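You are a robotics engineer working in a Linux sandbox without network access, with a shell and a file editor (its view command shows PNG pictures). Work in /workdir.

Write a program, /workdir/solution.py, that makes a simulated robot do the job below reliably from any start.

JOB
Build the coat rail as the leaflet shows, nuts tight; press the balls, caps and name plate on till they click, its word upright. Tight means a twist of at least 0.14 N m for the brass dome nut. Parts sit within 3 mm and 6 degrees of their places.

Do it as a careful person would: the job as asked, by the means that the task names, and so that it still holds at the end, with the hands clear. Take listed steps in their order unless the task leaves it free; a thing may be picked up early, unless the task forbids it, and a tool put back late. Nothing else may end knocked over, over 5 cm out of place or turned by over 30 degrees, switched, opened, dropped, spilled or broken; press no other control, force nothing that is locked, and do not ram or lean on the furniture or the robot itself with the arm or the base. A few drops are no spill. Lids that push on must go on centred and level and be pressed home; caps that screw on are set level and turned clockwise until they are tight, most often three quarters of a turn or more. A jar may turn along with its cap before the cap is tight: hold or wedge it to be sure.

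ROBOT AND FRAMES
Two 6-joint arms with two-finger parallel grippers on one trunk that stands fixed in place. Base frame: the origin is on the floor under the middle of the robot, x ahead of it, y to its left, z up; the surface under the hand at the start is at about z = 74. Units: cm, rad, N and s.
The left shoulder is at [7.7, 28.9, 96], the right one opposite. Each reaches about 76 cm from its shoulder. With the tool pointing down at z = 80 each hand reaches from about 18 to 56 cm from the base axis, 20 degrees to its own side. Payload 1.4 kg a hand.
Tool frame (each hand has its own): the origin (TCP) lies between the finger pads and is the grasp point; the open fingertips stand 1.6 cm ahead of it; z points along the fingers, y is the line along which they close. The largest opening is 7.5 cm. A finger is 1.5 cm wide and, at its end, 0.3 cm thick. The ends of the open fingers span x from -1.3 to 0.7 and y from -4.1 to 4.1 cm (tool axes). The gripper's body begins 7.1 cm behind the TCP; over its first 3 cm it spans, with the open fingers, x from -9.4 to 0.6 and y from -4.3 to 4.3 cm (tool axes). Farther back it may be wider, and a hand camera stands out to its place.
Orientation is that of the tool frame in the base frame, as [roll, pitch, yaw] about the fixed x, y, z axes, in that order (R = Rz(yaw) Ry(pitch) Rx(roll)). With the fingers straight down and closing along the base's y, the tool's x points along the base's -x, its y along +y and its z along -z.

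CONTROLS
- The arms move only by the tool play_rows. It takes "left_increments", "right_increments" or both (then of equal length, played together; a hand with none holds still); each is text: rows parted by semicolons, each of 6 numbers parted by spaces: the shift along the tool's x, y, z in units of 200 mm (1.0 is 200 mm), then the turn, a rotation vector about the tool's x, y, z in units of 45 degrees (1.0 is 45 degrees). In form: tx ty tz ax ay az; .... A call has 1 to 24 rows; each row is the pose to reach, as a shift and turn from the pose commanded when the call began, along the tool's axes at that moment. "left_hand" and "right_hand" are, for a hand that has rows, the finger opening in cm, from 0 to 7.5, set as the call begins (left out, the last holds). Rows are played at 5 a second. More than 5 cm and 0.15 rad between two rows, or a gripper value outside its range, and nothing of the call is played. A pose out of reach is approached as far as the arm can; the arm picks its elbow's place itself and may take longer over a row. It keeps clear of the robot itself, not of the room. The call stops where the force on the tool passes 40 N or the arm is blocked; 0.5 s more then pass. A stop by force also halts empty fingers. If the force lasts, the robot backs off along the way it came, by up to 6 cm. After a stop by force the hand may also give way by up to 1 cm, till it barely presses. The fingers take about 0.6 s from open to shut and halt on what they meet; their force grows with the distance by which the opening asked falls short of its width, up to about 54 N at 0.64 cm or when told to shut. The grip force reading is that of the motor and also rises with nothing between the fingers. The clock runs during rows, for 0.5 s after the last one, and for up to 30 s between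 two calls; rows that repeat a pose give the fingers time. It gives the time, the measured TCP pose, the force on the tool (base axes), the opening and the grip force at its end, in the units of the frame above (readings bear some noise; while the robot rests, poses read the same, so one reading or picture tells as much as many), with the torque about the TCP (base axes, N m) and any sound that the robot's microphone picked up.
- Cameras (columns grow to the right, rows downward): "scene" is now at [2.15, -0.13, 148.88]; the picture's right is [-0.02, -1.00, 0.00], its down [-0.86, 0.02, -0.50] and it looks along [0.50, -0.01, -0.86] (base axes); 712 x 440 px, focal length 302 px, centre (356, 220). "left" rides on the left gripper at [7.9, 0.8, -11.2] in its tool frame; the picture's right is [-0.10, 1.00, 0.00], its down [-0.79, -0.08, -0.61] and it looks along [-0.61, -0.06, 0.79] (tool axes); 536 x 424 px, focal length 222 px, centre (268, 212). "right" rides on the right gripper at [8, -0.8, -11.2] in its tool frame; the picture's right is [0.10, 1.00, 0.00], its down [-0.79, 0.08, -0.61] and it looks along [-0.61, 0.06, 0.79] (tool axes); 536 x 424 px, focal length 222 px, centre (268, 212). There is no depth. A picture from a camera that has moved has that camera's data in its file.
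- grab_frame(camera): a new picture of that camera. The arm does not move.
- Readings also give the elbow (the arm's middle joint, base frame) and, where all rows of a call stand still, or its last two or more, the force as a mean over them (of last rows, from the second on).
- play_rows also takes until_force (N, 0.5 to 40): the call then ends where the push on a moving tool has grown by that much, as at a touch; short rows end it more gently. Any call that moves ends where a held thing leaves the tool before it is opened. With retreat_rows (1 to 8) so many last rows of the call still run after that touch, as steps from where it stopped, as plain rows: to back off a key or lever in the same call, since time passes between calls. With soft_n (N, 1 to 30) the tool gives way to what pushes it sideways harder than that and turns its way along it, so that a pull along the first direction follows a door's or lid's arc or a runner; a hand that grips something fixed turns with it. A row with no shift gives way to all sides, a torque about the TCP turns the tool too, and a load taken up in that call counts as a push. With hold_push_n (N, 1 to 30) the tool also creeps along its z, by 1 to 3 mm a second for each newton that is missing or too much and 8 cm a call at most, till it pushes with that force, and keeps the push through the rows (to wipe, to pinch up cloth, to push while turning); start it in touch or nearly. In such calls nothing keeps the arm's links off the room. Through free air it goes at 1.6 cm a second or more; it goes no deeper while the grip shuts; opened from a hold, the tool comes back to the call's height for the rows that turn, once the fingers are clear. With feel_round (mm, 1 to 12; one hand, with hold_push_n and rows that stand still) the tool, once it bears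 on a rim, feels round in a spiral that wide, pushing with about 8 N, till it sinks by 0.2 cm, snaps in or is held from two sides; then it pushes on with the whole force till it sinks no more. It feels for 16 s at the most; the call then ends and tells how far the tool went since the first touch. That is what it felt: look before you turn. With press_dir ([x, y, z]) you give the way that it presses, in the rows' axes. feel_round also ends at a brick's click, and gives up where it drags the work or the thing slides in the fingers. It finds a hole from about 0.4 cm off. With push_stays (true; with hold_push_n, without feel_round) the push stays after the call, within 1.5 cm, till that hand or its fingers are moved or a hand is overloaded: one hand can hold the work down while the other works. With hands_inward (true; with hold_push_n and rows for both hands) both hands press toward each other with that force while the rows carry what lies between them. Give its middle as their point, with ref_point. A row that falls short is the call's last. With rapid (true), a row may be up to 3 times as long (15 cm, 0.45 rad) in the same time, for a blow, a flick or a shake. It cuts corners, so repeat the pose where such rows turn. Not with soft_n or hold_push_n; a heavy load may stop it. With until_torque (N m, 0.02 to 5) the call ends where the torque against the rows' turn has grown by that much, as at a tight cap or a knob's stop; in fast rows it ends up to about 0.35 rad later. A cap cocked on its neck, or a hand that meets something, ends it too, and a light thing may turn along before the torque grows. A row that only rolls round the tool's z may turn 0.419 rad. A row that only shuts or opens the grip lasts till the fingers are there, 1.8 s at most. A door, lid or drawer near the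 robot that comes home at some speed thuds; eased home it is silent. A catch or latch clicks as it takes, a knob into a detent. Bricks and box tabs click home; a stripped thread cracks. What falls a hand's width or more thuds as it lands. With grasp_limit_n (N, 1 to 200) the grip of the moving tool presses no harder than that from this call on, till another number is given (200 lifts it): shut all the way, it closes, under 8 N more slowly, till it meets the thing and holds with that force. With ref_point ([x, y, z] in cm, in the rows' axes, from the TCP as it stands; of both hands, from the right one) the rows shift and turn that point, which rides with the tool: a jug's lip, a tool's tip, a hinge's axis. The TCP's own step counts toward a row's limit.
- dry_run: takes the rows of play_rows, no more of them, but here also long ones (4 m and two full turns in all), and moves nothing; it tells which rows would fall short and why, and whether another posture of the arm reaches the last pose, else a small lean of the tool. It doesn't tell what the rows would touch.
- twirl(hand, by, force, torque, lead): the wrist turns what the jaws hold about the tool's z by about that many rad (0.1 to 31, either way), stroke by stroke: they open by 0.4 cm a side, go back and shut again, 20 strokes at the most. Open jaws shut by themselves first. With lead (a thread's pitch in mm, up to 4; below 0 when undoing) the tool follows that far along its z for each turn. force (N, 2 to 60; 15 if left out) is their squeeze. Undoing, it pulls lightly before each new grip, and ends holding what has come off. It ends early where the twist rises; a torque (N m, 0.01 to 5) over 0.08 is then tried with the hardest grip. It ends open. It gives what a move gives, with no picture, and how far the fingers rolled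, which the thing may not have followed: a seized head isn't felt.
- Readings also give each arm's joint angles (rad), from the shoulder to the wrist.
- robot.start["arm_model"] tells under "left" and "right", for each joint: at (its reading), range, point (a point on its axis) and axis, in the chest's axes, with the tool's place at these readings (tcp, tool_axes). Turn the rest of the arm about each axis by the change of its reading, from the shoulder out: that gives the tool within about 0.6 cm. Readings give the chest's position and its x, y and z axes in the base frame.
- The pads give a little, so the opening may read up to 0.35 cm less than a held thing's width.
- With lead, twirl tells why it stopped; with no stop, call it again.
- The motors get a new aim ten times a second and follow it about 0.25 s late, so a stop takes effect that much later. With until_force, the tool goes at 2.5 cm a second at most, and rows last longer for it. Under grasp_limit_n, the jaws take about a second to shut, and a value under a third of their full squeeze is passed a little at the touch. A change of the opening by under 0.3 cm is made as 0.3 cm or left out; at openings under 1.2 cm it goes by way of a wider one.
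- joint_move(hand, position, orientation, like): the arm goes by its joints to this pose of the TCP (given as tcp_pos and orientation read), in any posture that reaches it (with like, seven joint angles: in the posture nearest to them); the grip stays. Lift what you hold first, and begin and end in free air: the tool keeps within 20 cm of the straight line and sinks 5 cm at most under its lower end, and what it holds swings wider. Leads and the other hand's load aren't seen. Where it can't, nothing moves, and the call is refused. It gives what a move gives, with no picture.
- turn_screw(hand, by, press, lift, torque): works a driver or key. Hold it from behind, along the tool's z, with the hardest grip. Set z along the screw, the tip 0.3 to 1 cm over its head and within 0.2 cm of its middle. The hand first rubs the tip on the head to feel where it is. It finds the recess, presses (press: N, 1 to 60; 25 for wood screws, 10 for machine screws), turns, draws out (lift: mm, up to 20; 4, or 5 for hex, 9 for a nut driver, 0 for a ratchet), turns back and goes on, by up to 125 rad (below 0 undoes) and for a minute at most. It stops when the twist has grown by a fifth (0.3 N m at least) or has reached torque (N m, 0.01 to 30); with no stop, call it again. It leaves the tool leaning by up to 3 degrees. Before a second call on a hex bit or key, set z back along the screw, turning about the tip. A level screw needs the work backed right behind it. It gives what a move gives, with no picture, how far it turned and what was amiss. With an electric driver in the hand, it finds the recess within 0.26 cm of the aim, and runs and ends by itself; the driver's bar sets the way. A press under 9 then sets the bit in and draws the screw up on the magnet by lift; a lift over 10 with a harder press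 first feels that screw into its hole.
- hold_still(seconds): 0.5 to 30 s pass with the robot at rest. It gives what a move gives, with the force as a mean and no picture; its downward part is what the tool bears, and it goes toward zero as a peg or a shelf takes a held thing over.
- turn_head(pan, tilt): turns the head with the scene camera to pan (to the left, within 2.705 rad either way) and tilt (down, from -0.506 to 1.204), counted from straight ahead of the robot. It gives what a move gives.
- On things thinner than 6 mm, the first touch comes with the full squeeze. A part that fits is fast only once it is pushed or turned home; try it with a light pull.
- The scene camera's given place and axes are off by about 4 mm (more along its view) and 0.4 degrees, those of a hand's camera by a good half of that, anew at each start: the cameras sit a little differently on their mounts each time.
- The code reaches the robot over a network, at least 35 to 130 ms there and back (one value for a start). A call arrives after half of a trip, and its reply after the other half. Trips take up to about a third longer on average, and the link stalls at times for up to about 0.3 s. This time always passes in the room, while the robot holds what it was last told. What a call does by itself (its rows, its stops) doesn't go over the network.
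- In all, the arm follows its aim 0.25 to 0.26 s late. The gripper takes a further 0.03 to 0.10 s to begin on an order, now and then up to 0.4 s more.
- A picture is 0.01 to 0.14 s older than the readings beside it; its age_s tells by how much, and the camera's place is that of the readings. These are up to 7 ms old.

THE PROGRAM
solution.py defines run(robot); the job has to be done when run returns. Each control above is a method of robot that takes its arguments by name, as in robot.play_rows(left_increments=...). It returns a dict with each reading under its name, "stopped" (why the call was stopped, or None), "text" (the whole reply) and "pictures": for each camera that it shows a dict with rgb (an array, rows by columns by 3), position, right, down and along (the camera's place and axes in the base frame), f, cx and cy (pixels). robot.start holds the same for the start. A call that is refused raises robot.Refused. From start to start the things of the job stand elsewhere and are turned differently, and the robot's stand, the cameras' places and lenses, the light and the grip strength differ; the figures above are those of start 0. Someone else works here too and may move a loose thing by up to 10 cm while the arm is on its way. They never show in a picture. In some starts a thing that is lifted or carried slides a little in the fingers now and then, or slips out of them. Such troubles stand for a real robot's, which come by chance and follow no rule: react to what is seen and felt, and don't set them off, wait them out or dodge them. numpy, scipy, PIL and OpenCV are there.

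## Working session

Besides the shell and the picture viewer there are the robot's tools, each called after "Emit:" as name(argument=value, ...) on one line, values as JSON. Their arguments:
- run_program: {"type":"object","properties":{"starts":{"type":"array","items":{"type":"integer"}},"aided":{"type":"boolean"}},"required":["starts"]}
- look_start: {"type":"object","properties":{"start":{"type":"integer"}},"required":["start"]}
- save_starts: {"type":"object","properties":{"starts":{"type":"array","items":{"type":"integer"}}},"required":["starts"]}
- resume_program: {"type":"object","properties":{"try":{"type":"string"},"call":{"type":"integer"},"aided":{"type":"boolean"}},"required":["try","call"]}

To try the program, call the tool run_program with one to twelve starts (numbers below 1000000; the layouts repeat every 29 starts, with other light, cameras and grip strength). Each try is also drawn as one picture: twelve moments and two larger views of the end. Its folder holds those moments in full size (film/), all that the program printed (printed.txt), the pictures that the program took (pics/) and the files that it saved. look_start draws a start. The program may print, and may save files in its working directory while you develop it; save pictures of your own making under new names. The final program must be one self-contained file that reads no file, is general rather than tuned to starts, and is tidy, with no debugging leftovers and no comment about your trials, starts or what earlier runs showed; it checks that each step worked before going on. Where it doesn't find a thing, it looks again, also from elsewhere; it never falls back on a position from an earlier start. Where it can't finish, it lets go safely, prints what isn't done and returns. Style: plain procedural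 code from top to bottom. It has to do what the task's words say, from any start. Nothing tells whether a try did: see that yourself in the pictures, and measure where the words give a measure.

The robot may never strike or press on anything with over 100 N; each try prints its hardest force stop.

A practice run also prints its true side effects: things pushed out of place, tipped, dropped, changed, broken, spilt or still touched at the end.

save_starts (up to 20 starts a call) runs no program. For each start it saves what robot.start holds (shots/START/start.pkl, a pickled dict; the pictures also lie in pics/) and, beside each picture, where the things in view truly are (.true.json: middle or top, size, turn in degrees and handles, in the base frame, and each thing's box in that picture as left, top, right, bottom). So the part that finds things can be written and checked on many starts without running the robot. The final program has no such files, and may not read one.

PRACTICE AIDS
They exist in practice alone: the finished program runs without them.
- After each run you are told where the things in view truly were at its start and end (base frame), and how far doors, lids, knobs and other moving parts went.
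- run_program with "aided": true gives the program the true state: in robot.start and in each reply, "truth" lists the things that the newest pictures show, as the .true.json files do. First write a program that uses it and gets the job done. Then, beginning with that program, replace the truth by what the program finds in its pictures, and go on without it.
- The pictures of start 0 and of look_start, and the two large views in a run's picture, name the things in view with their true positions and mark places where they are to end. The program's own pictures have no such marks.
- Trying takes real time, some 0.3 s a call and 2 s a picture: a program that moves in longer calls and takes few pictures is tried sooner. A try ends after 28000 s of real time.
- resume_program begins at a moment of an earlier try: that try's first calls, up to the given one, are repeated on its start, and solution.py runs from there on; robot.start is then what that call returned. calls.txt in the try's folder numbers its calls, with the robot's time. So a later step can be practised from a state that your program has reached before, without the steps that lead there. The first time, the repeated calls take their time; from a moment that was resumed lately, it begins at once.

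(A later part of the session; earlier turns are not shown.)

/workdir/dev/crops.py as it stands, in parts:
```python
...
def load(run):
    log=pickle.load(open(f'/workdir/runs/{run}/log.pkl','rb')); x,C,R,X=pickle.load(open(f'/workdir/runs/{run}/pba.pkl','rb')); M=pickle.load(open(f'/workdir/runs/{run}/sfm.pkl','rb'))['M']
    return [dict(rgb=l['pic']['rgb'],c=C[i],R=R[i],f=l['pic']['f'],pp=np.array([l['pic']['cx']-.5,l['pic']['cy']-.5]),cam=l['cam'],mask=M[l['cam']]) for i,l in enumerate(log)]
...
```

View /workdir/v/a.png

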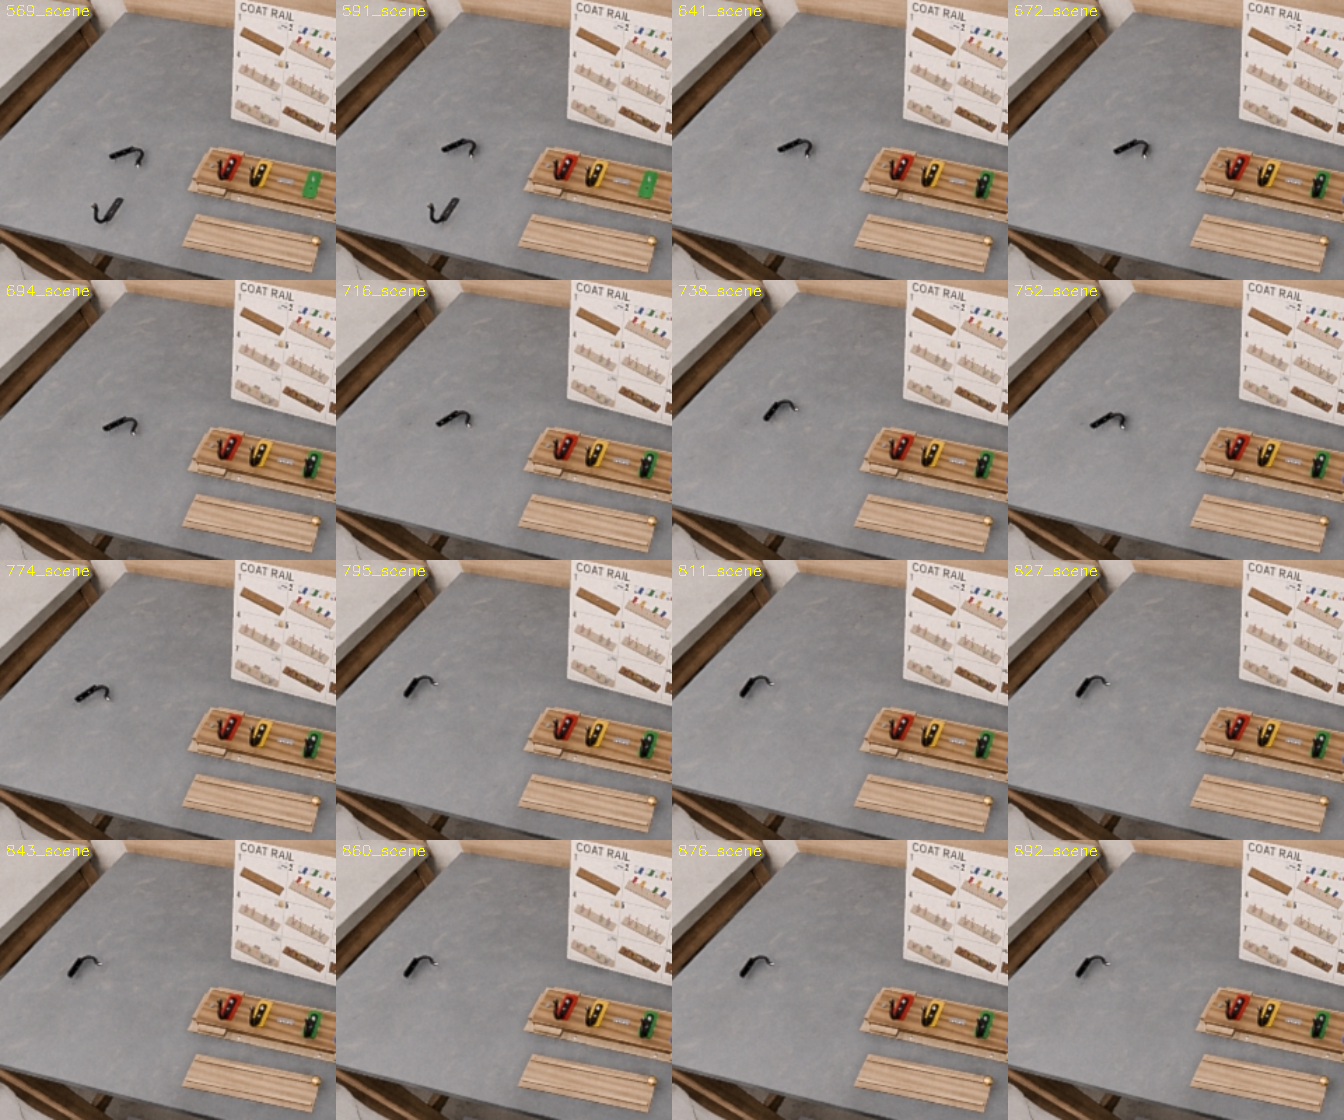

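```bash
cd /workdir/runs/051_start603; python - <<'E'
import glob,cv2,numpy as np,os,json
names=['571_left','573_left','575_left','577_left','584_left','586_left','588_left','643_left','645_left','647_left','649_left','654_left','665_left','667_left','670_left','680_left']
ims=[]
for n in names:
    im=cv2.imread('pics/%s.png'%n)
    j=json.load(open('pics/%s.json'%n))
    print(n,j['position'],j['along'])
    im=cv2.resize(im,None,fx=.65,fy=.65,interpolation=cv2.INTER_AREA)
    cv2.putText(im,n,(5,15),0,0.5,(0,255,255),1)
    ims.append(im)
while len(ims)%4: ims.append(ims[0]*0)
cv2.imwrite('/workdir/v/a.png',np.vstack([np.hstack(ims[i:i+4]) for i in range(0,len(ims),4)]))
E
```

```text
571_left [37.66, 65.74, 86.06] [0.8795, -0.2087, -0.4277]
573_left [42.6, 55.41, 83.36] [0.5724, 0.789, -0.2234]
575_left [50.95, 60.91, 87.54] [-0.3731, 0.7568, -0.5366]
577_left [34.26, 55.34, 81.29] [0.7795, 0.605, -0.1622]
584_left [43.55, 27.61, 86.37] [0.8552, -0.4246, -0.2972]
586_left [38.31, 15.23, 86.02] [0.944, -0.2173, -0.2483]
588_left [49.27, 18.05, 93.35] [0.2391, 0.4749, -0.847]
643_left [42.88, 60.38, 85.24] [0.4239, 0.8756, -0.2315]
645_left [53.98, 62.33, 87.18] [-0.3393, 0.857, -0.388]
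647_left [36.8, 69.59, 84.49] [0.9863, -0.11, -0.1232]
649_left [37.51, 56.44, 80.53] [0.7237, 0.679, -0.1237]
654_left [37.69, 56.18, 81.03] [0.7176, 0.6837, -0.133]
665_left [49.1, 14.98, 91.45] [0.0301, -0.7435, -0.668]
667_left [41.26, 7.98, 88.62] [0.7539, -0.3809, -0.5353]
670_left [41.99, 19.64, 84.94] [0.6735, -0.7378, -0.0449]
680_left [38.47, 55.46, 81.28] [0.6731, 0.7225, -0.1578]
```

View /workdir/v/a.png

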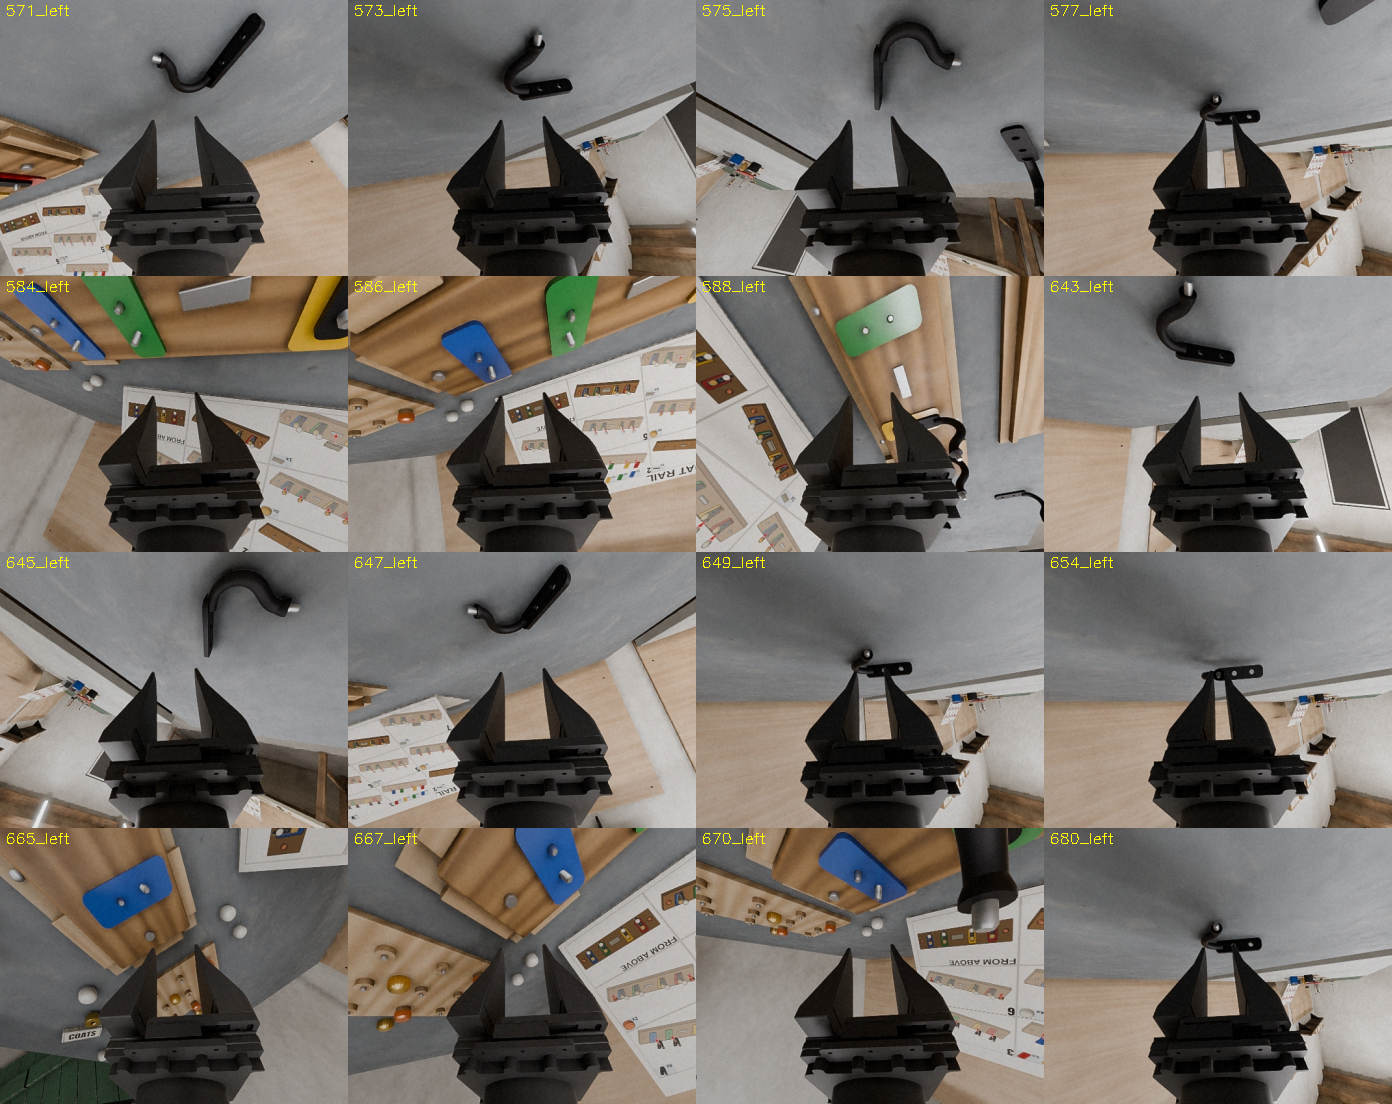

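```bash
cd /workdir/dev; cat m90_plan.py
```

```text
# ------------------------------------------------------------------- grips

# In the tool frame: where the pads meet a part, the fingers' corners, and spheres
# at the gripper's body and camera, which are the first to touch a floor.
PAD = np.array([-0.1, 0, 1.05])
TIPS = np.array([[0.7, 0, 1.6], [-0.9, 0, 1.6], [-1.3, 0, 1.2]])
BULK = np.array([[-9.4, 4.3, -5.5, 0.5], [-9.4, -4.3, -5.5, 0.5], [8.4, 0, -11.6, 2.4]])
# The turns about its own axis that leave a part as it is, clockwise.
TURNS = {"plate": pose(axes=rot(2, [0, np.pi])), "hook": pose()[None], "name": pose()[None],
         **{kind: pose(axes=rot(2, -np.radians(np.arange(0, 360, 10)))) for kind in ROUND}}


def tip_height(t):
    return apply(t, TIPS)[..., 2].min(-1)


def level_grip(t, floor):
    """Whether the fingers close level and the rest of the hand stays above a floor."""
    return ((apply(t, BULK[:, :3])[..., 2] - BULK[:, 3]).min(-1) > floor) & (np.abs(t[..., 2, 1]) < 0.2)


def grips_on(kind, contact, width, yaws, pitches, low=0.2, cost=0.0, final=True, slant=0.0, depth=0.0):
    """Grips round a point of a part, with the fingers at least low above whatever side it rests on."""
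    yaw, pitch = (np.radians(angles).ravel() for angles in np.meshgrid(yaws, pitches))
    t = pose(contact, rot(1, slant) @ pointing(yaw, pitch)) @ pose([0, 0, depth] - PAD)
    for rest in RESTS[kind]:
        lying = resting(kind, rest, np.zeros(3)) @ t
        rise = np.maximum(low - tip_height(lying), 0)
        t = shifted(t, np.outer(rise * level_grip(lying, -rise), rest[2]))
    grips = np.recarray(len(t), [("pose", float, (4, 4)), ("width", float), ("cost", float), ("final", bool)])
    grips.pose, grips.width, grips.cost = t, width, cost + 0.5 * np.minimum(np.abs(pitch - 0.2), 1)
    grips.final = final & level_grip(t, 0)
    return grips


def all_grips():
    steep, all_round, sideways = np.arange(-30, 51, 10), np.arange(-170, 181, 10), np.r_[-140:-39:10, 60:141:10]
    collar = np.concatenate([
        grips_on("hook", HOOK_TIP + rise * UP, 1.2, np.arange(0, 360, step), pitches, -np.inf, cost, False, depth=depth)
        for pitches, step, rise, depth, cost in ((np.arange(-30, 31, 10), 22.5, -0.2, 0, 1),
                                                 ([40, 50, 60], 22.5, 0.25, 0.25, 1),
                                                 ([66, 70], 10, 0.15, 0, 1.5),
                                                 ([70], 10, 0.15, -0.15, 1.5),
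                                                 ([70], 10, 0.15, -0.3, 1.5))]).view(np.recarray)
    grips = {
        "plate": [grips_on("plate", [x, 0, 0.2], 3.36, [0], steep, low, abs(x) + cost)
                  for x in (0, -1, 1) for low, cost in ((-0.25, 0), (-0.03, 2.5))],
        "hook": [grips_on("hook", [-1.9, 0, 0.2], 1.8, [0, 180], steep, -0.03),
                 collar[clearance(collar.pose, hand_balls(1.9), boxes_of(SHAPES["hook"], pose(), 0.9)) > 0.1],
                 grips_on("hook", HOOK_TIP + [0, 0, 0.1], 1.2, [90, 270], sideways, 0.1, 1, False),
                 *(grips_on("hook", HOOK_SPINE[i], 0.95, [90, 270], sideways, 0.1, 2, False, slant)
                   for i, slant in ((6, 0.8), (2, -0.9)))],
        "nut": [grips_on("nut", [0, 0, 0.65], 2.14, [0], all_round)],
        "ball": [grips_on("ball", [0, 0, 0.85], 2.2, [0], all_round, 0.25)],
        "cap": [grips_on("cap", [0, 0, 0.5], 2.05, [0], all_round)],
        "name": [grips_on("name", [0, 0, 0.5], 5.54, [0, 180], all_round),
                 grips_on("name", [-0.5, 0, 0.5], 5.54, [0], [40, 50], cost=2),
                 grips_on("name", [0, 0, 0.5], 2.6, [90, 270], steep)]}
    return {kind: np.concatenate(sets).view(np.recarray) for kind, sets in grips.items()}


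GRIPS = all_grips()
CRAMPED = 8


def hand_room(tools, opening, boxes, heights=(0.3,), stride=1):
    """How clear the hand is at these heights above tool poses, with a margin round its bulk."""
    balls = hand_balls(opening)[::-stride]
    balls[:, 3] += 0.5 * ramp(balls[:, 2], -1, -10)
    return np.concatenate([clearance(shifted(tools[i:i + 400, None], np.outer(heights, UP)), balls, boxes, 0.6).min(1)
                           for i in range(0, len(tools), 400)])


def effort(hand, tools, widths, boxes, possible=True, rough=False):
    """How awkward it is to grip at these tool poses: above CRAMPED the fingers may scrape, infinite cannot be done."""
    cost = np.where(np.broadcast_to(possible, tools.shape[:-2]), 0.0, np.inf)
    for height in (0, 2.5):
        which = np.isfinite(cost)
        room = reach_room(hand, shifted(tools[which], height * UP))
        strain = 0.7 * ramp(room, 0.4, 0) + ramp(room, 0.15, 0.04)
        cost[which] += np.where(room > (0.005 if W.held else 0.04), strain, np.inf)
    for width in np.unique(widths):
        which = np.isfinite(cost) & (widths == width)
        if which.any():
            loose = hand_room(tools[which], width + 1.6, boxes, stride=3 if rough else 1)
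            tight = loose if rough else hand_room(tools[which], width + 0.7, boxes, (0.3, 1.2, 2.4))
            scrape = np.where(tight > (0.12 if rough else -1), CRAMPED + 40 * (0.12 - tight), np.inf)
            cost[which] += 2 * ramp(loose, 0.25, -0.2) + np.where(tight > 0.12, 0, scrape)
    return cost


def opening_for(t, width, boxes):
    """How wide to open the fingers round a part at this tool pose."""
    for spare, margin in ((1.5, 0.18), (0.85, 0.05)):
        if hand_room(t[None], width + spare, boxes, (0.3, 1.2, 2.4))[0] > margin:
            return width + spare
    return width + 0.5


def over(floor, tools):
    """Tool poses raised as far as their fingers would reach below a floor, and by how much."""
    rise = np.maximum(floor - tip_height(tools), 0)
    return shifted(tools, rise[..., None] * UP), rise


def free_strokes(cost):
    """For each turn of a hand about a nut, how many steps it can go on clockwise, and the cost of such strokes.

    No steps at all is the last resort: the fingers straddle the hook and have a few degrees of play."""
    ahead = np.array([np.roll(cost, -i, -1) for i in range(19)])
    steps = np.cumprod(ahead < CRAMPED, 0).sum(0) - 1
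    wide = np.where(steps > 2, ahead[:4].max(0) + 20 / np.maximum(steps, 1), np.inf)
    straddling = np.where(np.arange(36) == 0, 10 + cost / 4, np.inf)
    return np.where(wide < straddling, steps, 0), np.minimum(wide, straddling)


def seat_effort(hand, kind, seat, grips, boxes):
    """The costs of fitting a part, for each grip and each turn of the part."""
    tools = over(seat[2, 3], (seat @ TURNS[kind])[None] @ grips.pose[:, None])[0]
    cost = effort(hand, tools, grips.width[:, None], boxes, grips.final[:, None])
    return free_strokes(cost)[1] if kind == "nut" else cost


def put_effort(hand, places, grips, boxes, rough=False):
    """The tool poses and costs of putting a part on the table, and how far it is left to drop."""
    tools, drop = over(TABLE, places[..., None, :, :] @ grips.pose)
    possible = (drop < 0.33) & level_grip(tools, TABLE) if rough else (drop < 1) & level_grip(tools, TABLE - 1)
    return tools, effort(hand, tools, grips.width, boxes, possible, rough) + 3 * drop + 10 * ramp(drop, 0.33, 1), drop


def free_places(kind, axes, boxes):
    """A part's poses with these axes at well spread spots on the table, and how crowded it lies there."""
    points = part_balls(kind, pose())
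    spots = level_grid(pose([44, 0, TABLE]), 21, 66, 1).reshape(-1, 3)
    spots = spots[on_table(spots, 3.6) & (outness(spots) < 56)]
    room = clearance(pose(spots + 0.3 * UP), np.zeros((1, 4)), boxes[1:], 9)
    room = np.minimum(room, apply(inverse(W.table), spots)[:, 0] + TOP[0] - 1)
    liking, chosen = room - 0.03 * np.abs(spots[:, 1]) - 0.05 * spots[:, 0] + W.rng.random(len(room)) * W.whim, []
    # The spots that both hands reach are set closer together.
    for zone, count, spacing in ((np.abs(spots[:, 1]) < 15, 14, 4), (np.abs(spots[:, 1]) >= 15, 18, 9)):
        zone &= room > 2.2
        for _ in range(count):
            if zone.any():
                chosen.append(np.where(zone, liking, -np.inf).argmax())
                zone &= np.linalg.norm(spots - spots[chosen[-1]], axis=1) >= spacing
    places = resting(kind, axes, spots[chosen].reshape((-1,) + (1,) * (axes.ndim - 2) + (3,)))
    room = clearance(places, points, boxes[1:], 6)
    fits = (room > 1.1) & on_table(apply(places, points[:, :3]), 2.4).all(-1)
    return places, np.where(fits, ramp(room, 6, 1) + 1.5 * ramp(room, 2.2, 1.1), np.inf)


def staging(part, to_seat, boxes):
    """Ways of putting a part down to take it anew, till it is in a grip that suits its seat.

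    Returns the poses on the table, the cost from each on, and the cost from each hand and grip on."""
    kind, grips = part.kind, GRIPS[part.kind]
    overturned = part.pose[2, 2] < 0.4
    rests = np.array(RESTS[kind] if overturned else RESTS[kind][:1])
    leans = np.array([0, 0.22, -0.22] if overturned and kind not in ("plate", "hook") else [0])
    axes = rot(2, np.radians(np.arange(0, 360, 30))) @ rot(1, leans)[:, None] @ rests[:, None, None]
    places, crowding = free_places(kind, axes, boxes)
    # The axes are hand, spot, rest, lean, yaw and grip.
    put, drop = map(np.array, zip(*[put_effort(hand, places, grips, boxes, True)[1:] for hand in SIDE]))
    take = np.where(drop < 0.06, put + grips.cost, np.inf)[:, :, :, :1]
    to_put = np.full(to_seat.shape, np.inf)
    for _ in range(4):
        onward = np.where(rests[:, 2:, 2] > 0.9, np.minimum(to_seat, to_put)[:, None], to_put[:, None])
        rest_of_way = (take + onward[:, None, :, None, None]).min((0, 5))
        if kind in ROUND:
            standing = np.abs(rests[:, 2, 2]) > 0.9
            rest_of_way[:, standing] = rest_of_way[:, standing].min(-1, keepdims=True)
        rest_of_way = rest_of_way + 2.5 + crowding + 3 * np.abs(leans)[:, None]
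        to_put = (put + rest_of_way[..., None]).min((1, 2, 3, 4))
    return places.reshape(-1, 4, 4), rest_of_way.ravel(), to_put


def stands_level(part):
    """Whether a part is upright on something flat, and so fit to go straight to its seat."""
    middle = middle_of(part)
    return (part.pose[2, 2] > 0.993 and abs(part.pose[2, 3] - floor_under(part.kind, middle)) < 0.45
            and (part.kind == "plate" or not within(middle, W.rack, np.add(RACK, 0.8))))


def is_on(part, seat):
    """Whether a part lies on its seat, though maybe not yet fast."""
    off = inverse(seat) @ part.pose
    turned = abs(wrap(yaw_of(off) * len(TURNS[part.kind]))) / len(TURNS[part.kind])
    height = 0.45 if part.kind in ("plate", "hook") else 0.9
    return np.hypot(*off[:2, 3]) < 0.6 and abs(off[2, 3]) < height and off[2, 2] > 0.985 and turned < 0.15


def settled(part):
    """A part's pose, raised out of its floor if it was measured a little too low."""
    lowest = apply(part.pose, np.concatenate(SHAPES[part.kind]))[:, 2].min()
    return shifted(part.pose, np.clip(floor_under(part.kind, middle_of(part)) - lowest, 0, 0.3) * UP)


def take_effort(part, hands, boxes):
    """The tool poses and costs of taking a part, for each hand, each turn of the part and each grip."""
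    kind, grips, lying = part.kind, GRIPS[part.kind], settled(part)
    tools = (lying @ TURNS[kind])[:, None] @ grips.pose
    boxes = boxes + (boxes_of(SHAPES[kind], lying, 0.9) if kind == "hook" else [])
    cost = np.array([effort(hand, tools, grips.width, boxes, level_grip(tools, TABLE) & (hand in hands)) for hand in SIDE])
    if kind == "hook" and lying[2, 2] > 0.9:
        # The very fingertips would squeeze a standing hook's collar out.
        cost += 5 * ramp(apply(inverse(grips.pose), HOOK_TIP)[:, 2], 1.1, 1.5) * ~grips.final
    return tools, cost + grips.cost + 4 * np.abs(tools[..., 2, 1])


def in_the_way(part):
    """The loose parts that lie on a part, or else those that keep the fingers from it."""
    others = [one for one in without(W.parts, part) if np.linalg.norm(middle_of(one) - middle_of(part)) < 25]
    if part.kind in ("plate", "name"):
        riders = [one for one in others if one.kind in ROUND and middle_of(one)[2] > middle_of(part)[2] + 0.2
                  and within(middle_of(one), part.pose, SHAPES[part.kind][0].max(0)[:2] + 0.85)]
        if riders:
            return riders
    now = take_effort(part, SIDE, obstacles(part))[1].min()
    if now < CRAMPED:
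        return []
    tools, free = take_effort(part, SIDE, fixed_boxes())
    _, turned, grip = np.unravel_index(free.argmin(), free.shape)
    return [one for one in others if free.min() + 4 < now and hand_room(
        tools[turned, grip][None], GRIPS[part.kind].width[grip] + 0.7, part_boxes([one]), (0.3, 1.2, 2.4))[0] < 0.12]


def strays(part, seat):
    """The other loose parts that have come to lie on the rail near a seat."""
    return [one for one in without(W.parts, part) if within(middle_of(one), W.rail, (5, 21))
            and np.linalg.norm((middle_of(one) - seat[:3, 3])[:2]) < 5 and grippable(one)]


def plan(part, seat, hands):
    """The best way to take a part with one of these hands; with no seat it is only to be put aside.

    The plan's places are None if the part can go straight to its seat."""
    kind, grips, boxes = part.kind, GRIPS[part.kind], obstacles(part)
    tools, take = take_effort(part, hands, boxes)
    take += W.rng.random(take.shape) * W.whim
    if not np.isfinite(take).any():
        return None
    to_seat, total = np.zeros((2, len(grips))), np.full(take.shape, np.inf)
    if seat is not None:
        to_seat = np.array([seat_effort(hand, kind, seat, grips, boxes).min(1) for hand in SIDE])
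        total = take + to_seat[:, None] if stands_level(part) or is_on(part, seat) else total
    places = onward = None
    if not total.min() < take.min() + to_seat.min() + 2.5:
        *ways, to_put = staging(part, to_seat, boxes)
        if (take + to_put[:, None]).min() < total.min():
            total, (places, onward) = take + to_put[:, None], ways
    if not np.isfinite(total.min()):
        return None
    hand, turned, grip = np.unravel_index(total.argmin(), total.shape)
    return SimpleNamespace(hand=list(SIDE)[hand], pose=part.pose @ TURNS[kind][turned], grip=grips[grip:grip + 1].copy(),
                           opening=opening_for(tools[turned, grip], grips.width[grip], boxes),
                           places=places, onward=onward, cost=total.min())


# ----------------------------------------- sweeping in what cannot be gripped

def grippable(part):
    """Whether a hand can get at a part, once its loose neighbours are out of the way."""
    poses = [part.pose] + ([tilted(part.kind, middle_of(part), UP)] if part.kind in ROUND else [])
    return any(take_effort(SimpleNamespace(kind=part.kind, pose=t), SIDE, fixed_boxes())[1].min() < CRAMPED + 4
               for t in poses)


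def sweeps(part, boxes):
    """Straight shifts that bring a part nearer to open table within easy reach, round what is in the way; the best first."""
    size = 1.1 if part.kind in ROUND else 2.2
    grid = level_grid(pose(middle_of(part) * [1, 1, 0] + (TABLE + 0.3) * UP), 40, 40, 1)
    room = clearance(pose(grid), np.zeros((1, 4)), boxes[1:], 8) - size
    toll = 2 * ramp(room, 2, 0) + 8 * ramp(room, 0.2, -0.6) + 4 * ramp(outness(grid), 67, 74)
    toll += 99 * ~on_table(grid, size + 1)
    way = np.where((room > 3) & (outness(grid) < 58) & on_table(grid, 6), 0, 1e4)
    for _ in range(80):
        way = np.minimum(way, ndimage.grey_erosion(way, structure=-np.hypot(*np.mgrid[-1:2, -1:2])) + toll)
    shifts = (rot(2, np.radians(np.arange(0, 360, 15))) @ [1, 0, 0] * np.array([2, 4, 6, 8])[:, None, None]).reshape(-1, 3)
    gain = way[40, 40] - ndimage.map_coordinates(way, 40 + shifts[:, :2].T, order=1) - 0.5 * np.linalg.norm(shifts, axis=1)
    along = shifted(part.pose, shifts[:, None] * np.linspace(0, 1, 9)[:, None])
    free = clearance(along, part_balls(part.kind, pose()), boxes[1:])
    gain[free.min(1) < min(free[0, 0], 0) - 0.1] = 0
    gain[outness(middle_of(part) + shifts) > max(outness(middle_of(part)), 69)] = 0
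    gain *= 1 + W.whim * W.rng.random(len(gain))
    return shifts[np.argsort(-gain)[:(gain > 0).sum()]]


def sweep_pose(hand, part, shift, boxes, by_top):
    """The pose from which the shut fingers best push a part, or draw it by its top; None if there is none."""
    points, ahead, n = apply(settled(part), np.concatenate(SHAPES[part.kind])), unit(shift), 800
    middle, low, top = points.mean(0), points[:, 2].min(), points[:, 2].max()
    outward = np.arctan2(*(middle - arm_base(hand))[1::-1])
    axes = pointing(outward + W.rng.uniform(-0.5, 0.5, n), W.rng.uniform(0, 1.3, n)) @ rot(2, W.rng.uniform(-1.9, 1.9, n))
    if by_top:
        tips = TIPS @ np.swapaxes(axes, 1, 2)
        t = pose(middle * [1, 1, 0] + (top - 0.2) * UP - tips[np.arange(n), tips[..., 2].argmin(1)], axes)
        cost = axes[:, 2, 2]
    else:
        t, height = pose(middle, axes) @ pose(-PAD), W.rng.uniform(0.25, np.clip(top - low - 0.5, 0.25, 1.5), n)
        t = shifted(t, np.outer(low + height - tip_height(t), UP))
        tries = shifted(t[:, None], np.outer(np.arange(-6.4, 2.5, 0.3), ahead))
        room = clearance(tries, hand_balls(0), part_boxes([part]), 0.5)
        t = tries[np.arange(n), (room < 0.3).argmax(1) - 1]
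        cost = np.where((room[:, 0] > 0.3) & (room.min(1) < 0), 0.6 * height - np.abs(axes[..., 1] @ ahead), np.inf)
    paths = shifted(t[:, None], np.r_[[2 * UP], np.outer(np.linspace(0, 1, 5), shift + 0.5 * ahead)])
    reach = reach_room(hand, paths).min(1)
    cost += np.where(reach > 0.02, ramp(reach, 0.3, 0), np.inf)
    possible = np.argsort(cost)[:np.isfinite(cost).sum()]
    return next((t[i] for i in possible if hand_room(paths[i], 0, boxes, (0.4,)).min() > 0.3), None)


def best_sweep(part):
    """The hand, its first pose, the shift and the downward push that bring a part in best; None if nothing does."""
    boxes = obstacles(part)
    shifts = sweeps(part, boxes)[:30]
    for push in (0, 6) if part.kind in ("plate", "name") else (0,):
        for shift in shifts:
            for hand in sorted(SIDE, key=lambda one: one != nearest_hand(middle_of(part))):
                start = sweep_pose(hand, part, shift, boxes, push > 0)
                if start is not None:
                    return hand, start, shift, push
    return None
```

```bash
cd /workdir/runs/051_start603; python - <<'E'
import glob,cv2,numpy as np,os,json
names=['577_left','649_left','654_left','680_left','702_left','724_left','744_left','760_left','782_left']
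ims=[]
for n in names:
    im=cv2.imread('pics/%s.png'%n)[110:250,200:370]
    j=json.load(open('pics/%s.json'%n))
    print(n,j['position'],j['along'],j['right'])
    im=cv2.resize(im,None,fx=2.6,fy=2.6,interpolation=cv2.INTER_CUBIC)
    im=(255*(im/255.)**0.6).astype(np.uint8)
    cv2.putText(im,n,(5,15),0,0.5,(0,255,255),1)
    ims.append(im)
cv2.imwrite('/workdir/v/a.png',np.vstack([np.hstack(ims[i:i+3]) for i in range(0,len(ims),3)]))
E
```

```text
577_left [34.26, 55.34, 81.29] [0.7795, 0.605, -0.1622] [-0.6, 0.7956, 0.0843]
649_left [37.51, 56.44, 80.53] [0.7237, 0.679, -0.1237] [-0.673, 0.734, 0.092]
654_left [37.69, 56.18, 81.03] [0.7176, 0.6837, -0.133] [-0.6785, 0.7293, 0.0876]
680_left [38.47, 55.46, 81.28] [0.6731, 0.7225, -0.1578] [-0.7212, 0.6885, 0.0766]
702_left [38.97, 56.76, 81.7] [0.6731, 0.72, -0.1691] [-0.717, 0.6913, 0.0891]
724_left [43.49, 57.03, 81.29] [0.5479, 0.823, -0.1501] [-0.8229, 0.5625, 0.0802]
744_left [48.69, 70.61, 89.31] [0.8143, 0.067, -0.5766] [0.5512, 0.222, 0.8043]
760_left [41.46, 61.36, 81.59] [0.5473, 0.8213, -0.1611] [-0.8227, 0.5632, 0.0767]
782_left [44.54, 64.34, 81.65] [0.4887, 0.8559, -0.1695] [-0.8591, 0.5059, 0.0776]
```

View /workdir/v/a.png

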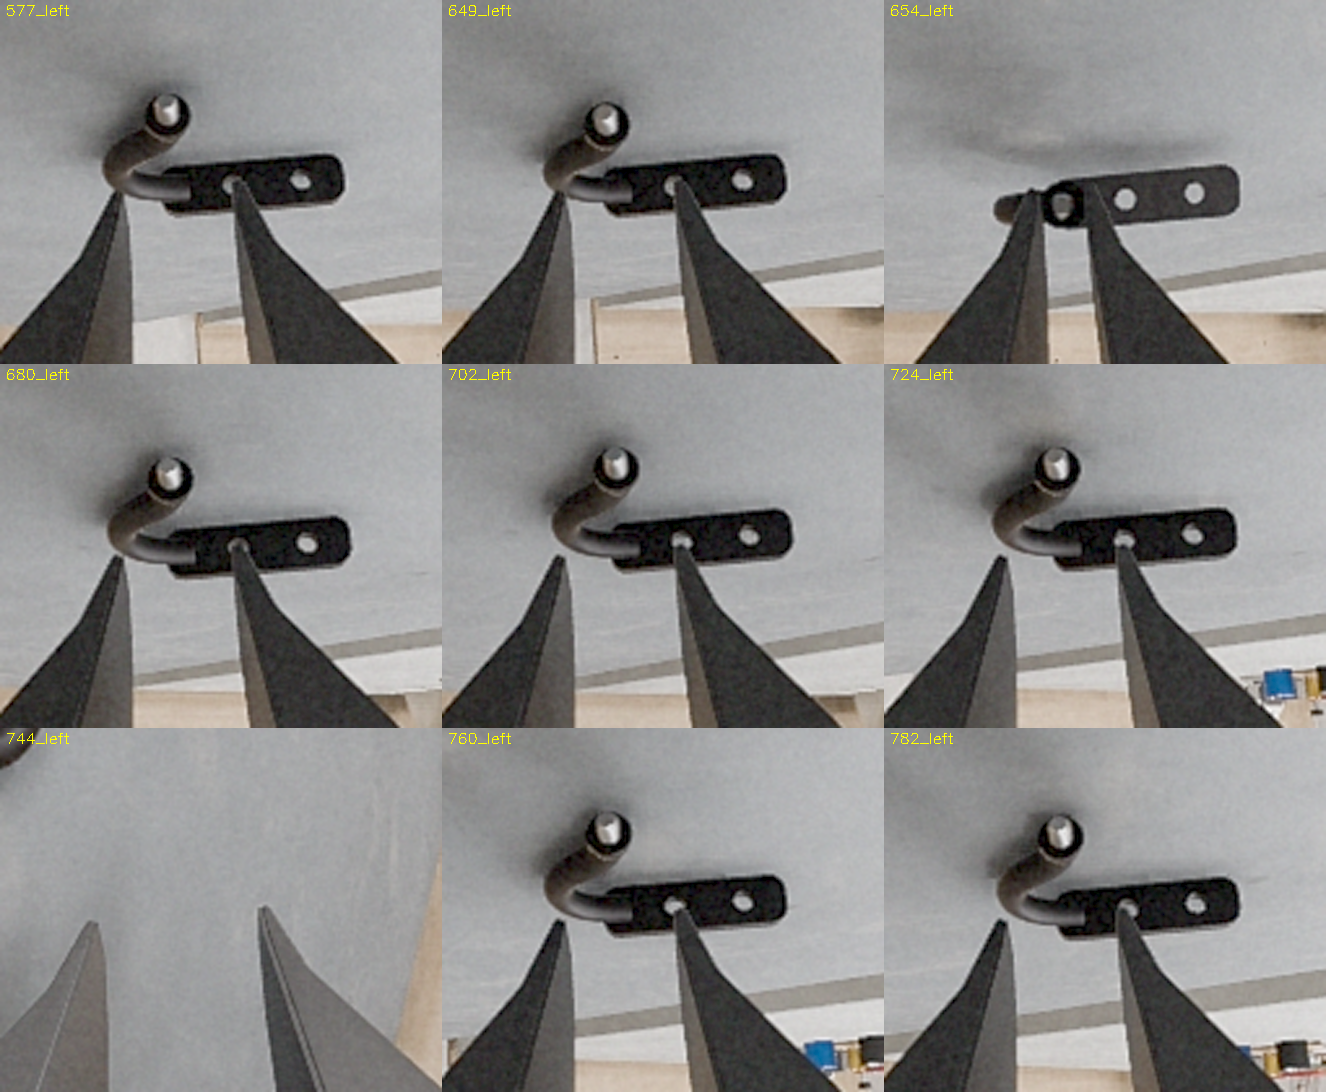

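```bash
cd /workdir/dev; cat m91_handle.py; grep -n "HOOK" m1b_shapes.py
```

```text
# ------------------------------------------------- taking and putting down

def nearest_hand(point):
    return min(SIDE, key=lambda hand: np.linalg.norm(point - arm_base(hand)))


def measure_neighbours(views, part):
    """Measures the small parts near one, and notes those that the head has missed."""
    view = max(views, key=lambda one: unit(one.pose[:3, 3] - middle_of(part))[2])
    taken = 1 - paint(view, [lathe([(6, -1), (6, 1)])], pose(middle_of(part)))
    if material(part) not in ("red", "green", "blue"):
        taken |= paint(view, SHAPES[part.kind], part.pose, 2)
    known = [one for one in without(W.parts, part) if np.linalg.norm(middle_of(one) - middle_of(part)) < 8]
    for one in known:
        if one.kind in ROUND:
            t, quality = locate(views, one)
            one.pose = t if np.median(quality) > 0.2 else one.pose
        taken |= paint(view, SHAPES[one.kind], one.pose, 2) * (material(one) not in ("red", "green", "blue"))
    for kind in ("nut", "ball"):
        for one in find_all(view, kind, None, taken)[:2]:
            one.pose, quality = locate(views, one)
            note("   neighbour", kind, middle_of(one), one.score, quality)
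            apart = [np.linalg.norm(middle_of(one) - middle_of(old)) for old in W.parts if old.kind in ROUND]
            if np.median(quality) > 0.3 and min(apart, default=9) > 1.3:
                W.parts.append(one)


def examine(part, hand):
    """Measures a part and its near neighbours with a hand's camera."""
    D.tag = "examine"
    views = look_round(hand, middle_of(part), 3)
    t, quality = locate(views, part)
    note("examine", hand, material(part), middle_of(part), "->", apply(t, MIDDLE[part.kind]), "tilt %.0f yaw %.0f" % (np.degrees(np.arccos(min(t[2, 2], 1))), np.degrees(yaw_of(t))), quality); truth(t, part.kind)
    if np.median(quality) < {"name": 0.42, "plate": 0.15, "hook": 0.15}.get(part.kind, 0.23):
        raise Trouble("a %s is not where it was seen" % part.kind)
    part.pose, part.hand = t, hand
    measure_neighbours(views, part)


def proves_real(part, hand):
    """Examines what was seen from afar, with this hand if that is near enough.  If it is no part, it counts as a mirage."""
    far = np.linalg.norm((middle_of(part) - arm_base(hand))[:2]) > 58
    try:
        examine(part, nearest_hand(middle_of(part)) if far else hand)
        return True
    except Trouble as trouble:
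        note("MIRAGE", trouble)
        W.parts = without(W.parts, part)
        W.mirages.append(part)
        return False


def confirm(view, kind, colour, seat, spot):
    """Examines what a picture shows of a kind about a spot, till one proves to be such a part.  Returns that."""
    for _ in range(4):
        found = [part for part in find_parts(view) if (part.kind, part.colour) == (kind, colour)
                 and (spot is None or (part.score > 0.45 and np.linalg.norm(middle_of(part) - spot) < 20))]
        if not found:
            break
        part = min(found, key=lambda one: 80 * ramp(one.score, 0.6, 0.4)
                   + np.linalg.norm(middle_of(one) - seat) * (1 + 3 * W.whim * W.rng.random()))
        W.parts = [one for one in W.parts if one.kind != kind or np.linalg.norm(middle_of(one) - middle_of(part)) > 1]
        W.parts.append(part)
        if proves_real(part, nearest_hand(seat)):
            return part
    return None


def find_loose(kind, colour, seat):
    """Finds and measures a loose part: from the head, or else from above the table, first where one was lost."""
    view = look_from_head()
    W.parts = find_parts(view)
    part = confirm(view, kind, colour, seat, None)
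    spots = level_grid(W.table @ pose([-13, -4, 0]), 20, 63, 18).reshape(-1, 3)
    for spot in sorted(spots, key=lambda one: np.linalg.norm(one - W.lost)):
        if part is None:
            D.tag = "sweep"
            try:
                view = look_round(nearest_hand(spot), spot + 2 * UP, 1, True)[0]
            except Trouble:
                continue
            part = confirm(view, kind, colour, seat, spot)
    if part is None:
        W.mirages = []
        raise Trouble("no loose %s is to be seen" % kind)
    return part


def as_seen(view, models, t):
    """A known pose as one more picture shows it: the first joint's backlash shifts it sideways."""
    across = rot(2, view.q[0])
    t, quality = fit([view], models, t, [0.04, 0.15, 0.04, 1e-4, 1e-4, 0.003], (5, 3, 2.5), across, 0)
    return t, quality[0]


def holds():
    """Whether the part that was taken is still between the fingers."""
    return W.held is not None and gap(W.held.hand) > W.held.gap - 0.3


def look_at_held():
    """Takes a picture and measures how the held part sits in the fingers."""
    part = W.held
    view = prepare(grab(part.hand))
    across = rot(2, yaw_of(view.tool @ pose(axes=rot(2, np.pi / 2))) + np.pi / 2)
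    spread = [0.06, 0.04, 0.2, 0.01, 0.015 if part.kind in ROUND else 0.04, 1e-4 if part.kind in ROUND else 0.015]
    t, quality = fit([view], outline(part), view.tool @ part.taken, spread, (7, 4, 2.5), across, 0)
    note("   held", across.T @ (t - view.tool @ part.taken)[:3, 3], across.T @ turn_of(t[:3, :3] @ (view.tool @ part.taken)[:3, :3].T), quality, gap(part.hand))
    if not holds() or (quality[0] < 0.12 and part.kind not in ROUND):
        raise Trouble("the %s has slipped" % part.kind)
    part.in_hand = inverse(view.tool) @ t
    view.free &= 1 - paint(view, SHAPES[part.kind], t, 3)
    return view


def lift(hand, by, opening=None):
    """Moves a hand straight up, as far as it reaches."""
    path = line(aimed(hand), shifted(aimed(hand), by * UP), 0.9)
    path = path[np.cumprod(joint_room(hand, motors_for(hand, path)) > 0) > 0]
    return len(path) > 0 and play(hand, path, opening, free=False)


def let_go(hand):
    """Opens the fingers and lifts them off the held part, which stays where it is."""
    part, W.held = W.held, None
    part.pose = tool(hand) @ part.in_hand
    opening = opening_for(tool(hand), part.grip.width[0], obstacles())
    W.parts.append(part)
    play(hand, line(aimed(hand), tool(hand), 0.4), free=False)
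    play(hand, [aimed(hand)], opening, free=False)
    lift(hand, 3)


def grasp(part, way):
    """Closes the fingers on a part."""
    hand, grip, width = way.hand, way.grip.pose[0], way.grip.width[0]
    travel(hand, shifted(way.pose @ grip, 2.3 * UP), way.opening)
    D.tag = "over"
    t, quality = as_seen(prepare(grab(hand)), outline(part), way.pose)
    note("   over", (t - way.pose)[:3, 3], quality)
    if quality < 0.05:
        raise Trouble("a %s has moved" % part.kind)
    target = t @ grip
    before = force(hand)
    if not play(hand, line(aimed(hand), shifted(target, 0.3 * UP), 0.7)) or force(hand)[2] > max(before[2], 0) + 9:
        raise Trouble("the fingers met something")
    play(hand, [target])
    settle(hand, target, 0.1, PAD, 3)
    note("   down", apply(tool(hand), PAD) - apply(target, PAD), force(hand) - before)
    play(hand, [aimed(hand)] * 2, 0, free=False)
    note("   shut", gap(hand), width)
    if not -0.6 < gap(hand) - width < 0.3:
        play(hand, [aimed(hand)], max(way.opening, gap(hand) + 0.5), free=False)
        raise Trouble("the fingers missed a %s" % part.kind)
    # The fingers draw the part to the middle between them.
    held = inverse(t) @ tool(hand)
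    part.taken = part.in_hand = inverse(held @ pose([0, (inverse(held) @ grip)[1, 3], 0]))
    part.hand, part.gap, part.grip = hand, gap(hand), way.grip
    W.held, W.parts = part, without(W.parts, part)


def is_fast():
    """Whether the held part resists a light pull; if not, it is left a little higher."""
    hand = W.held.hand
    start = tool(hand)
    play(hand, [start], free=False)
    for _ in range(2):
        lift(hand, 0.8)
        note("   pull", (tool(hand) - start)[:3, 3], force(hand))
        if force(hand)[2] < -4.5:
            play(hand, [start], free=False)
            return True
    return False


def lift_off():
    """Lifts the held part, unless it hangs on the rail, which lies loose in its jig."""
    hand = W.held.hand
    if within(tool(hand)[:3, 3], W.rail, JIG) and (W.snapped or is_fast()):
        let_go(hand)
        raise Trouble("a %s is stuck on the rail" % W.parts[-1].kind)
    lift(hand, 3)


def take_up():
    """Lifts the held part and looks how it hangs."""
    lift_off()
    D.tag = "lifted"
    look_at_held()
    W.held.grip.pose = inverse(W.held.in_hand)


def height_over(place):
    return (tool(W.held.hand) @ W.held.in_hand)[2, 3] - place[2, 3]


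def lower(place, least, push):
    """Lowers the held part step by step till it meets this force, or is sent to that height over a place.

    Returns its height there, freed of what the arm gives under the force."""
    hand = W.held.hand
    start, free = aimed(hand), [force(hand)[2]]
    for down in np.arange(0.2, height_over(place) - least + 0.1, 0.2):
        if force(hand)[2] > np.clip(np.median(free), 0, 1) + push:
            break
        free.append(force(hand)[2])
        play(hand, [shifted(start, -down * UP)], free=False)
        note("   lower", down, (tool(hand) @ W.held.in_hand - place)[:3, 3], force(hand))
    return height_over(place) + 0.025 * max(force(hand)[2] - 5, 0)


def put_down(places, onward):
    """Puts the held part on the table in the best of these poses; if it hangs askew, the table may have to right it."""
    part, hand, grips = W.held, W.held.hand, W.held.grip.repeat(2)
    grips.pose[1] = inverse(part.taken)
    tools, cost, drop = put_effort(hand, places, grips, obstacles())
    cost += onward[:, None] + [0, 3]
    if not np.isfinite(cost.min()):
        raise Trouble("there is no room to put a %s down" % part.kind)
    best, grip = np.unravel_index(cost.argmin(), cost.shape)
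    target = tools[best, grip]
    note("   put", places[best, :3, 3], "tilt %.0f" % np.degrees(np.arccos(min(places[best, 2, 2], 1))), grip, cost[best, grip], onward[best], drop[best, grip])
    travel(hand, shifted(target, 2 * UP))
    before = force(hand)
    play(hand, line(aimed(hand), shifted(target, 0.4 * UP), 0.7))
    lower(target @ part.in_hand, -0.4, 4)
    note("   landed", (tool(hand) - target)[:3, 3], force(hand) - before)
    if not holds():
        raise Trouble("the %s has slipped" % part.kind)
    let_go(hand)
    part.pose = places[best]


def sweep(part, hand, start, shift, push):
    """Shifts a part on the table with the shut fingers."""
    note("SWEEP", hand, part.kind, middle_of(part), shift, push, desc(start), start[:3, 1], tip_height(start))
    travel(hand, shifted(start, 2 * UP), 0)
    play(hand, line(aimed(hand), start, 0.6), free=not push)
    play(hand, [pushing(hand, start, -push * UP)], free=False)
    note("   at", (tool(hand) - start)[:3, 3], force(hand))
    play(hand, line(aimed(hand), shifted(aimed(hand), shift + 0.5 * unit(shift)), 0.4), free=False, until_force=20)
    note("   to", (tool(hand) - start)[:3, 3], force(hand))
    part.pose = shifted(part.pose, shift)
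    lift(hand, 3 + push / 4)


def fetch(part):
    """Sweeps a part in till it can be gripped.  Returns it as it then lies."""
    for _ in range(12):
        way = None if grippable(part) else best_sweep(part)
        if way is None:
            break
        sweep(part, *way)
        W.lost = middle_of(part)
        part = find_loose(part.kind, part.colour, W.lost)
    return part


def relay(part, way):
    """Takes a part and puts it down as a plan has it."""
    grasp(part, way)
    take_up()
    put_down(way.places, way.onward)


def plan_or_askew(part, seat, hands):
    """A plan for a part; a round one that lies too awkwardly is taken as if it stood, to be put aside."""
    way = plan(part, seat, hands)
    if way is None and part.kind in ROUND:
        part.pose = tilted(part.kind, middle_of(part), UP)
        way = plan(part, None, hands)
    return way


def approach(part, seat):
    """A plan for taking a part, made after the hand that is to take it has measured it."""
    way = plan_or_askew(part, seat, SIDE)
    if way is not None and way.hand != part.hand:
        examine(part, way.hand)
        way = plan_or_askew(part, seat, [way.hand])
    if way is None:
        raise Trouble("a %s cannot be gripped" % part.kind)
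    note("plan", way.hand, "direct" if way.places is None else "staged", way.cost, way.opening, desc(way.pose @ way.grip.pose[0]), way.grip.width)
    return way


def make_ready(part, seat):
    """Frees a part, and puts it down and takes it anew till it can go straight to its seat.  Returns that last plan."""
    for _ in range(9):
        blockers = strays(part, seat) or in_the_way(part)
        moved = blockers[W.rng.integers(len(blockers))] if blockers else part
        note("ASIDE" if blockers else "", material(moved), middle_of(moved))
        if blockers and not proves_real(moved, part.hand):
            continue
        way = approach(moved, None if blockers else seat)
        if way.places is None:
            return way
        relay(moved, way)
        way = plan(part, seat, SIDE)
        examine(part, way.hand if way else part.hand)
    raise Trouble("a %s cannot be turned upright" % part.kind)
42:HOOK_TIP = np.array([-4.28, 0, 6.0])
43:HOOK_SPINE = [(-4.05, 0, 0.58), (-4.85, 0, 0.58), (-5.46, 0, 0.85), (-6.04, 0, 1.6), (-6.23, 0, 2.5),
45:HOOK_PIN = lathe([(0.25, 0), (0.25, 0.75)], HOOK_TIP)
53:    "hook": [slab(3.24, 0.9, 0, 0.43, 0.55, (-1.75, 0, 0)), *tube(HOOK_SPINE, 0.46),
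54:             lathe([(0.46, -0.6), (0.6, -0.15), (0.6, 0)], HOOK_TIP)],
```

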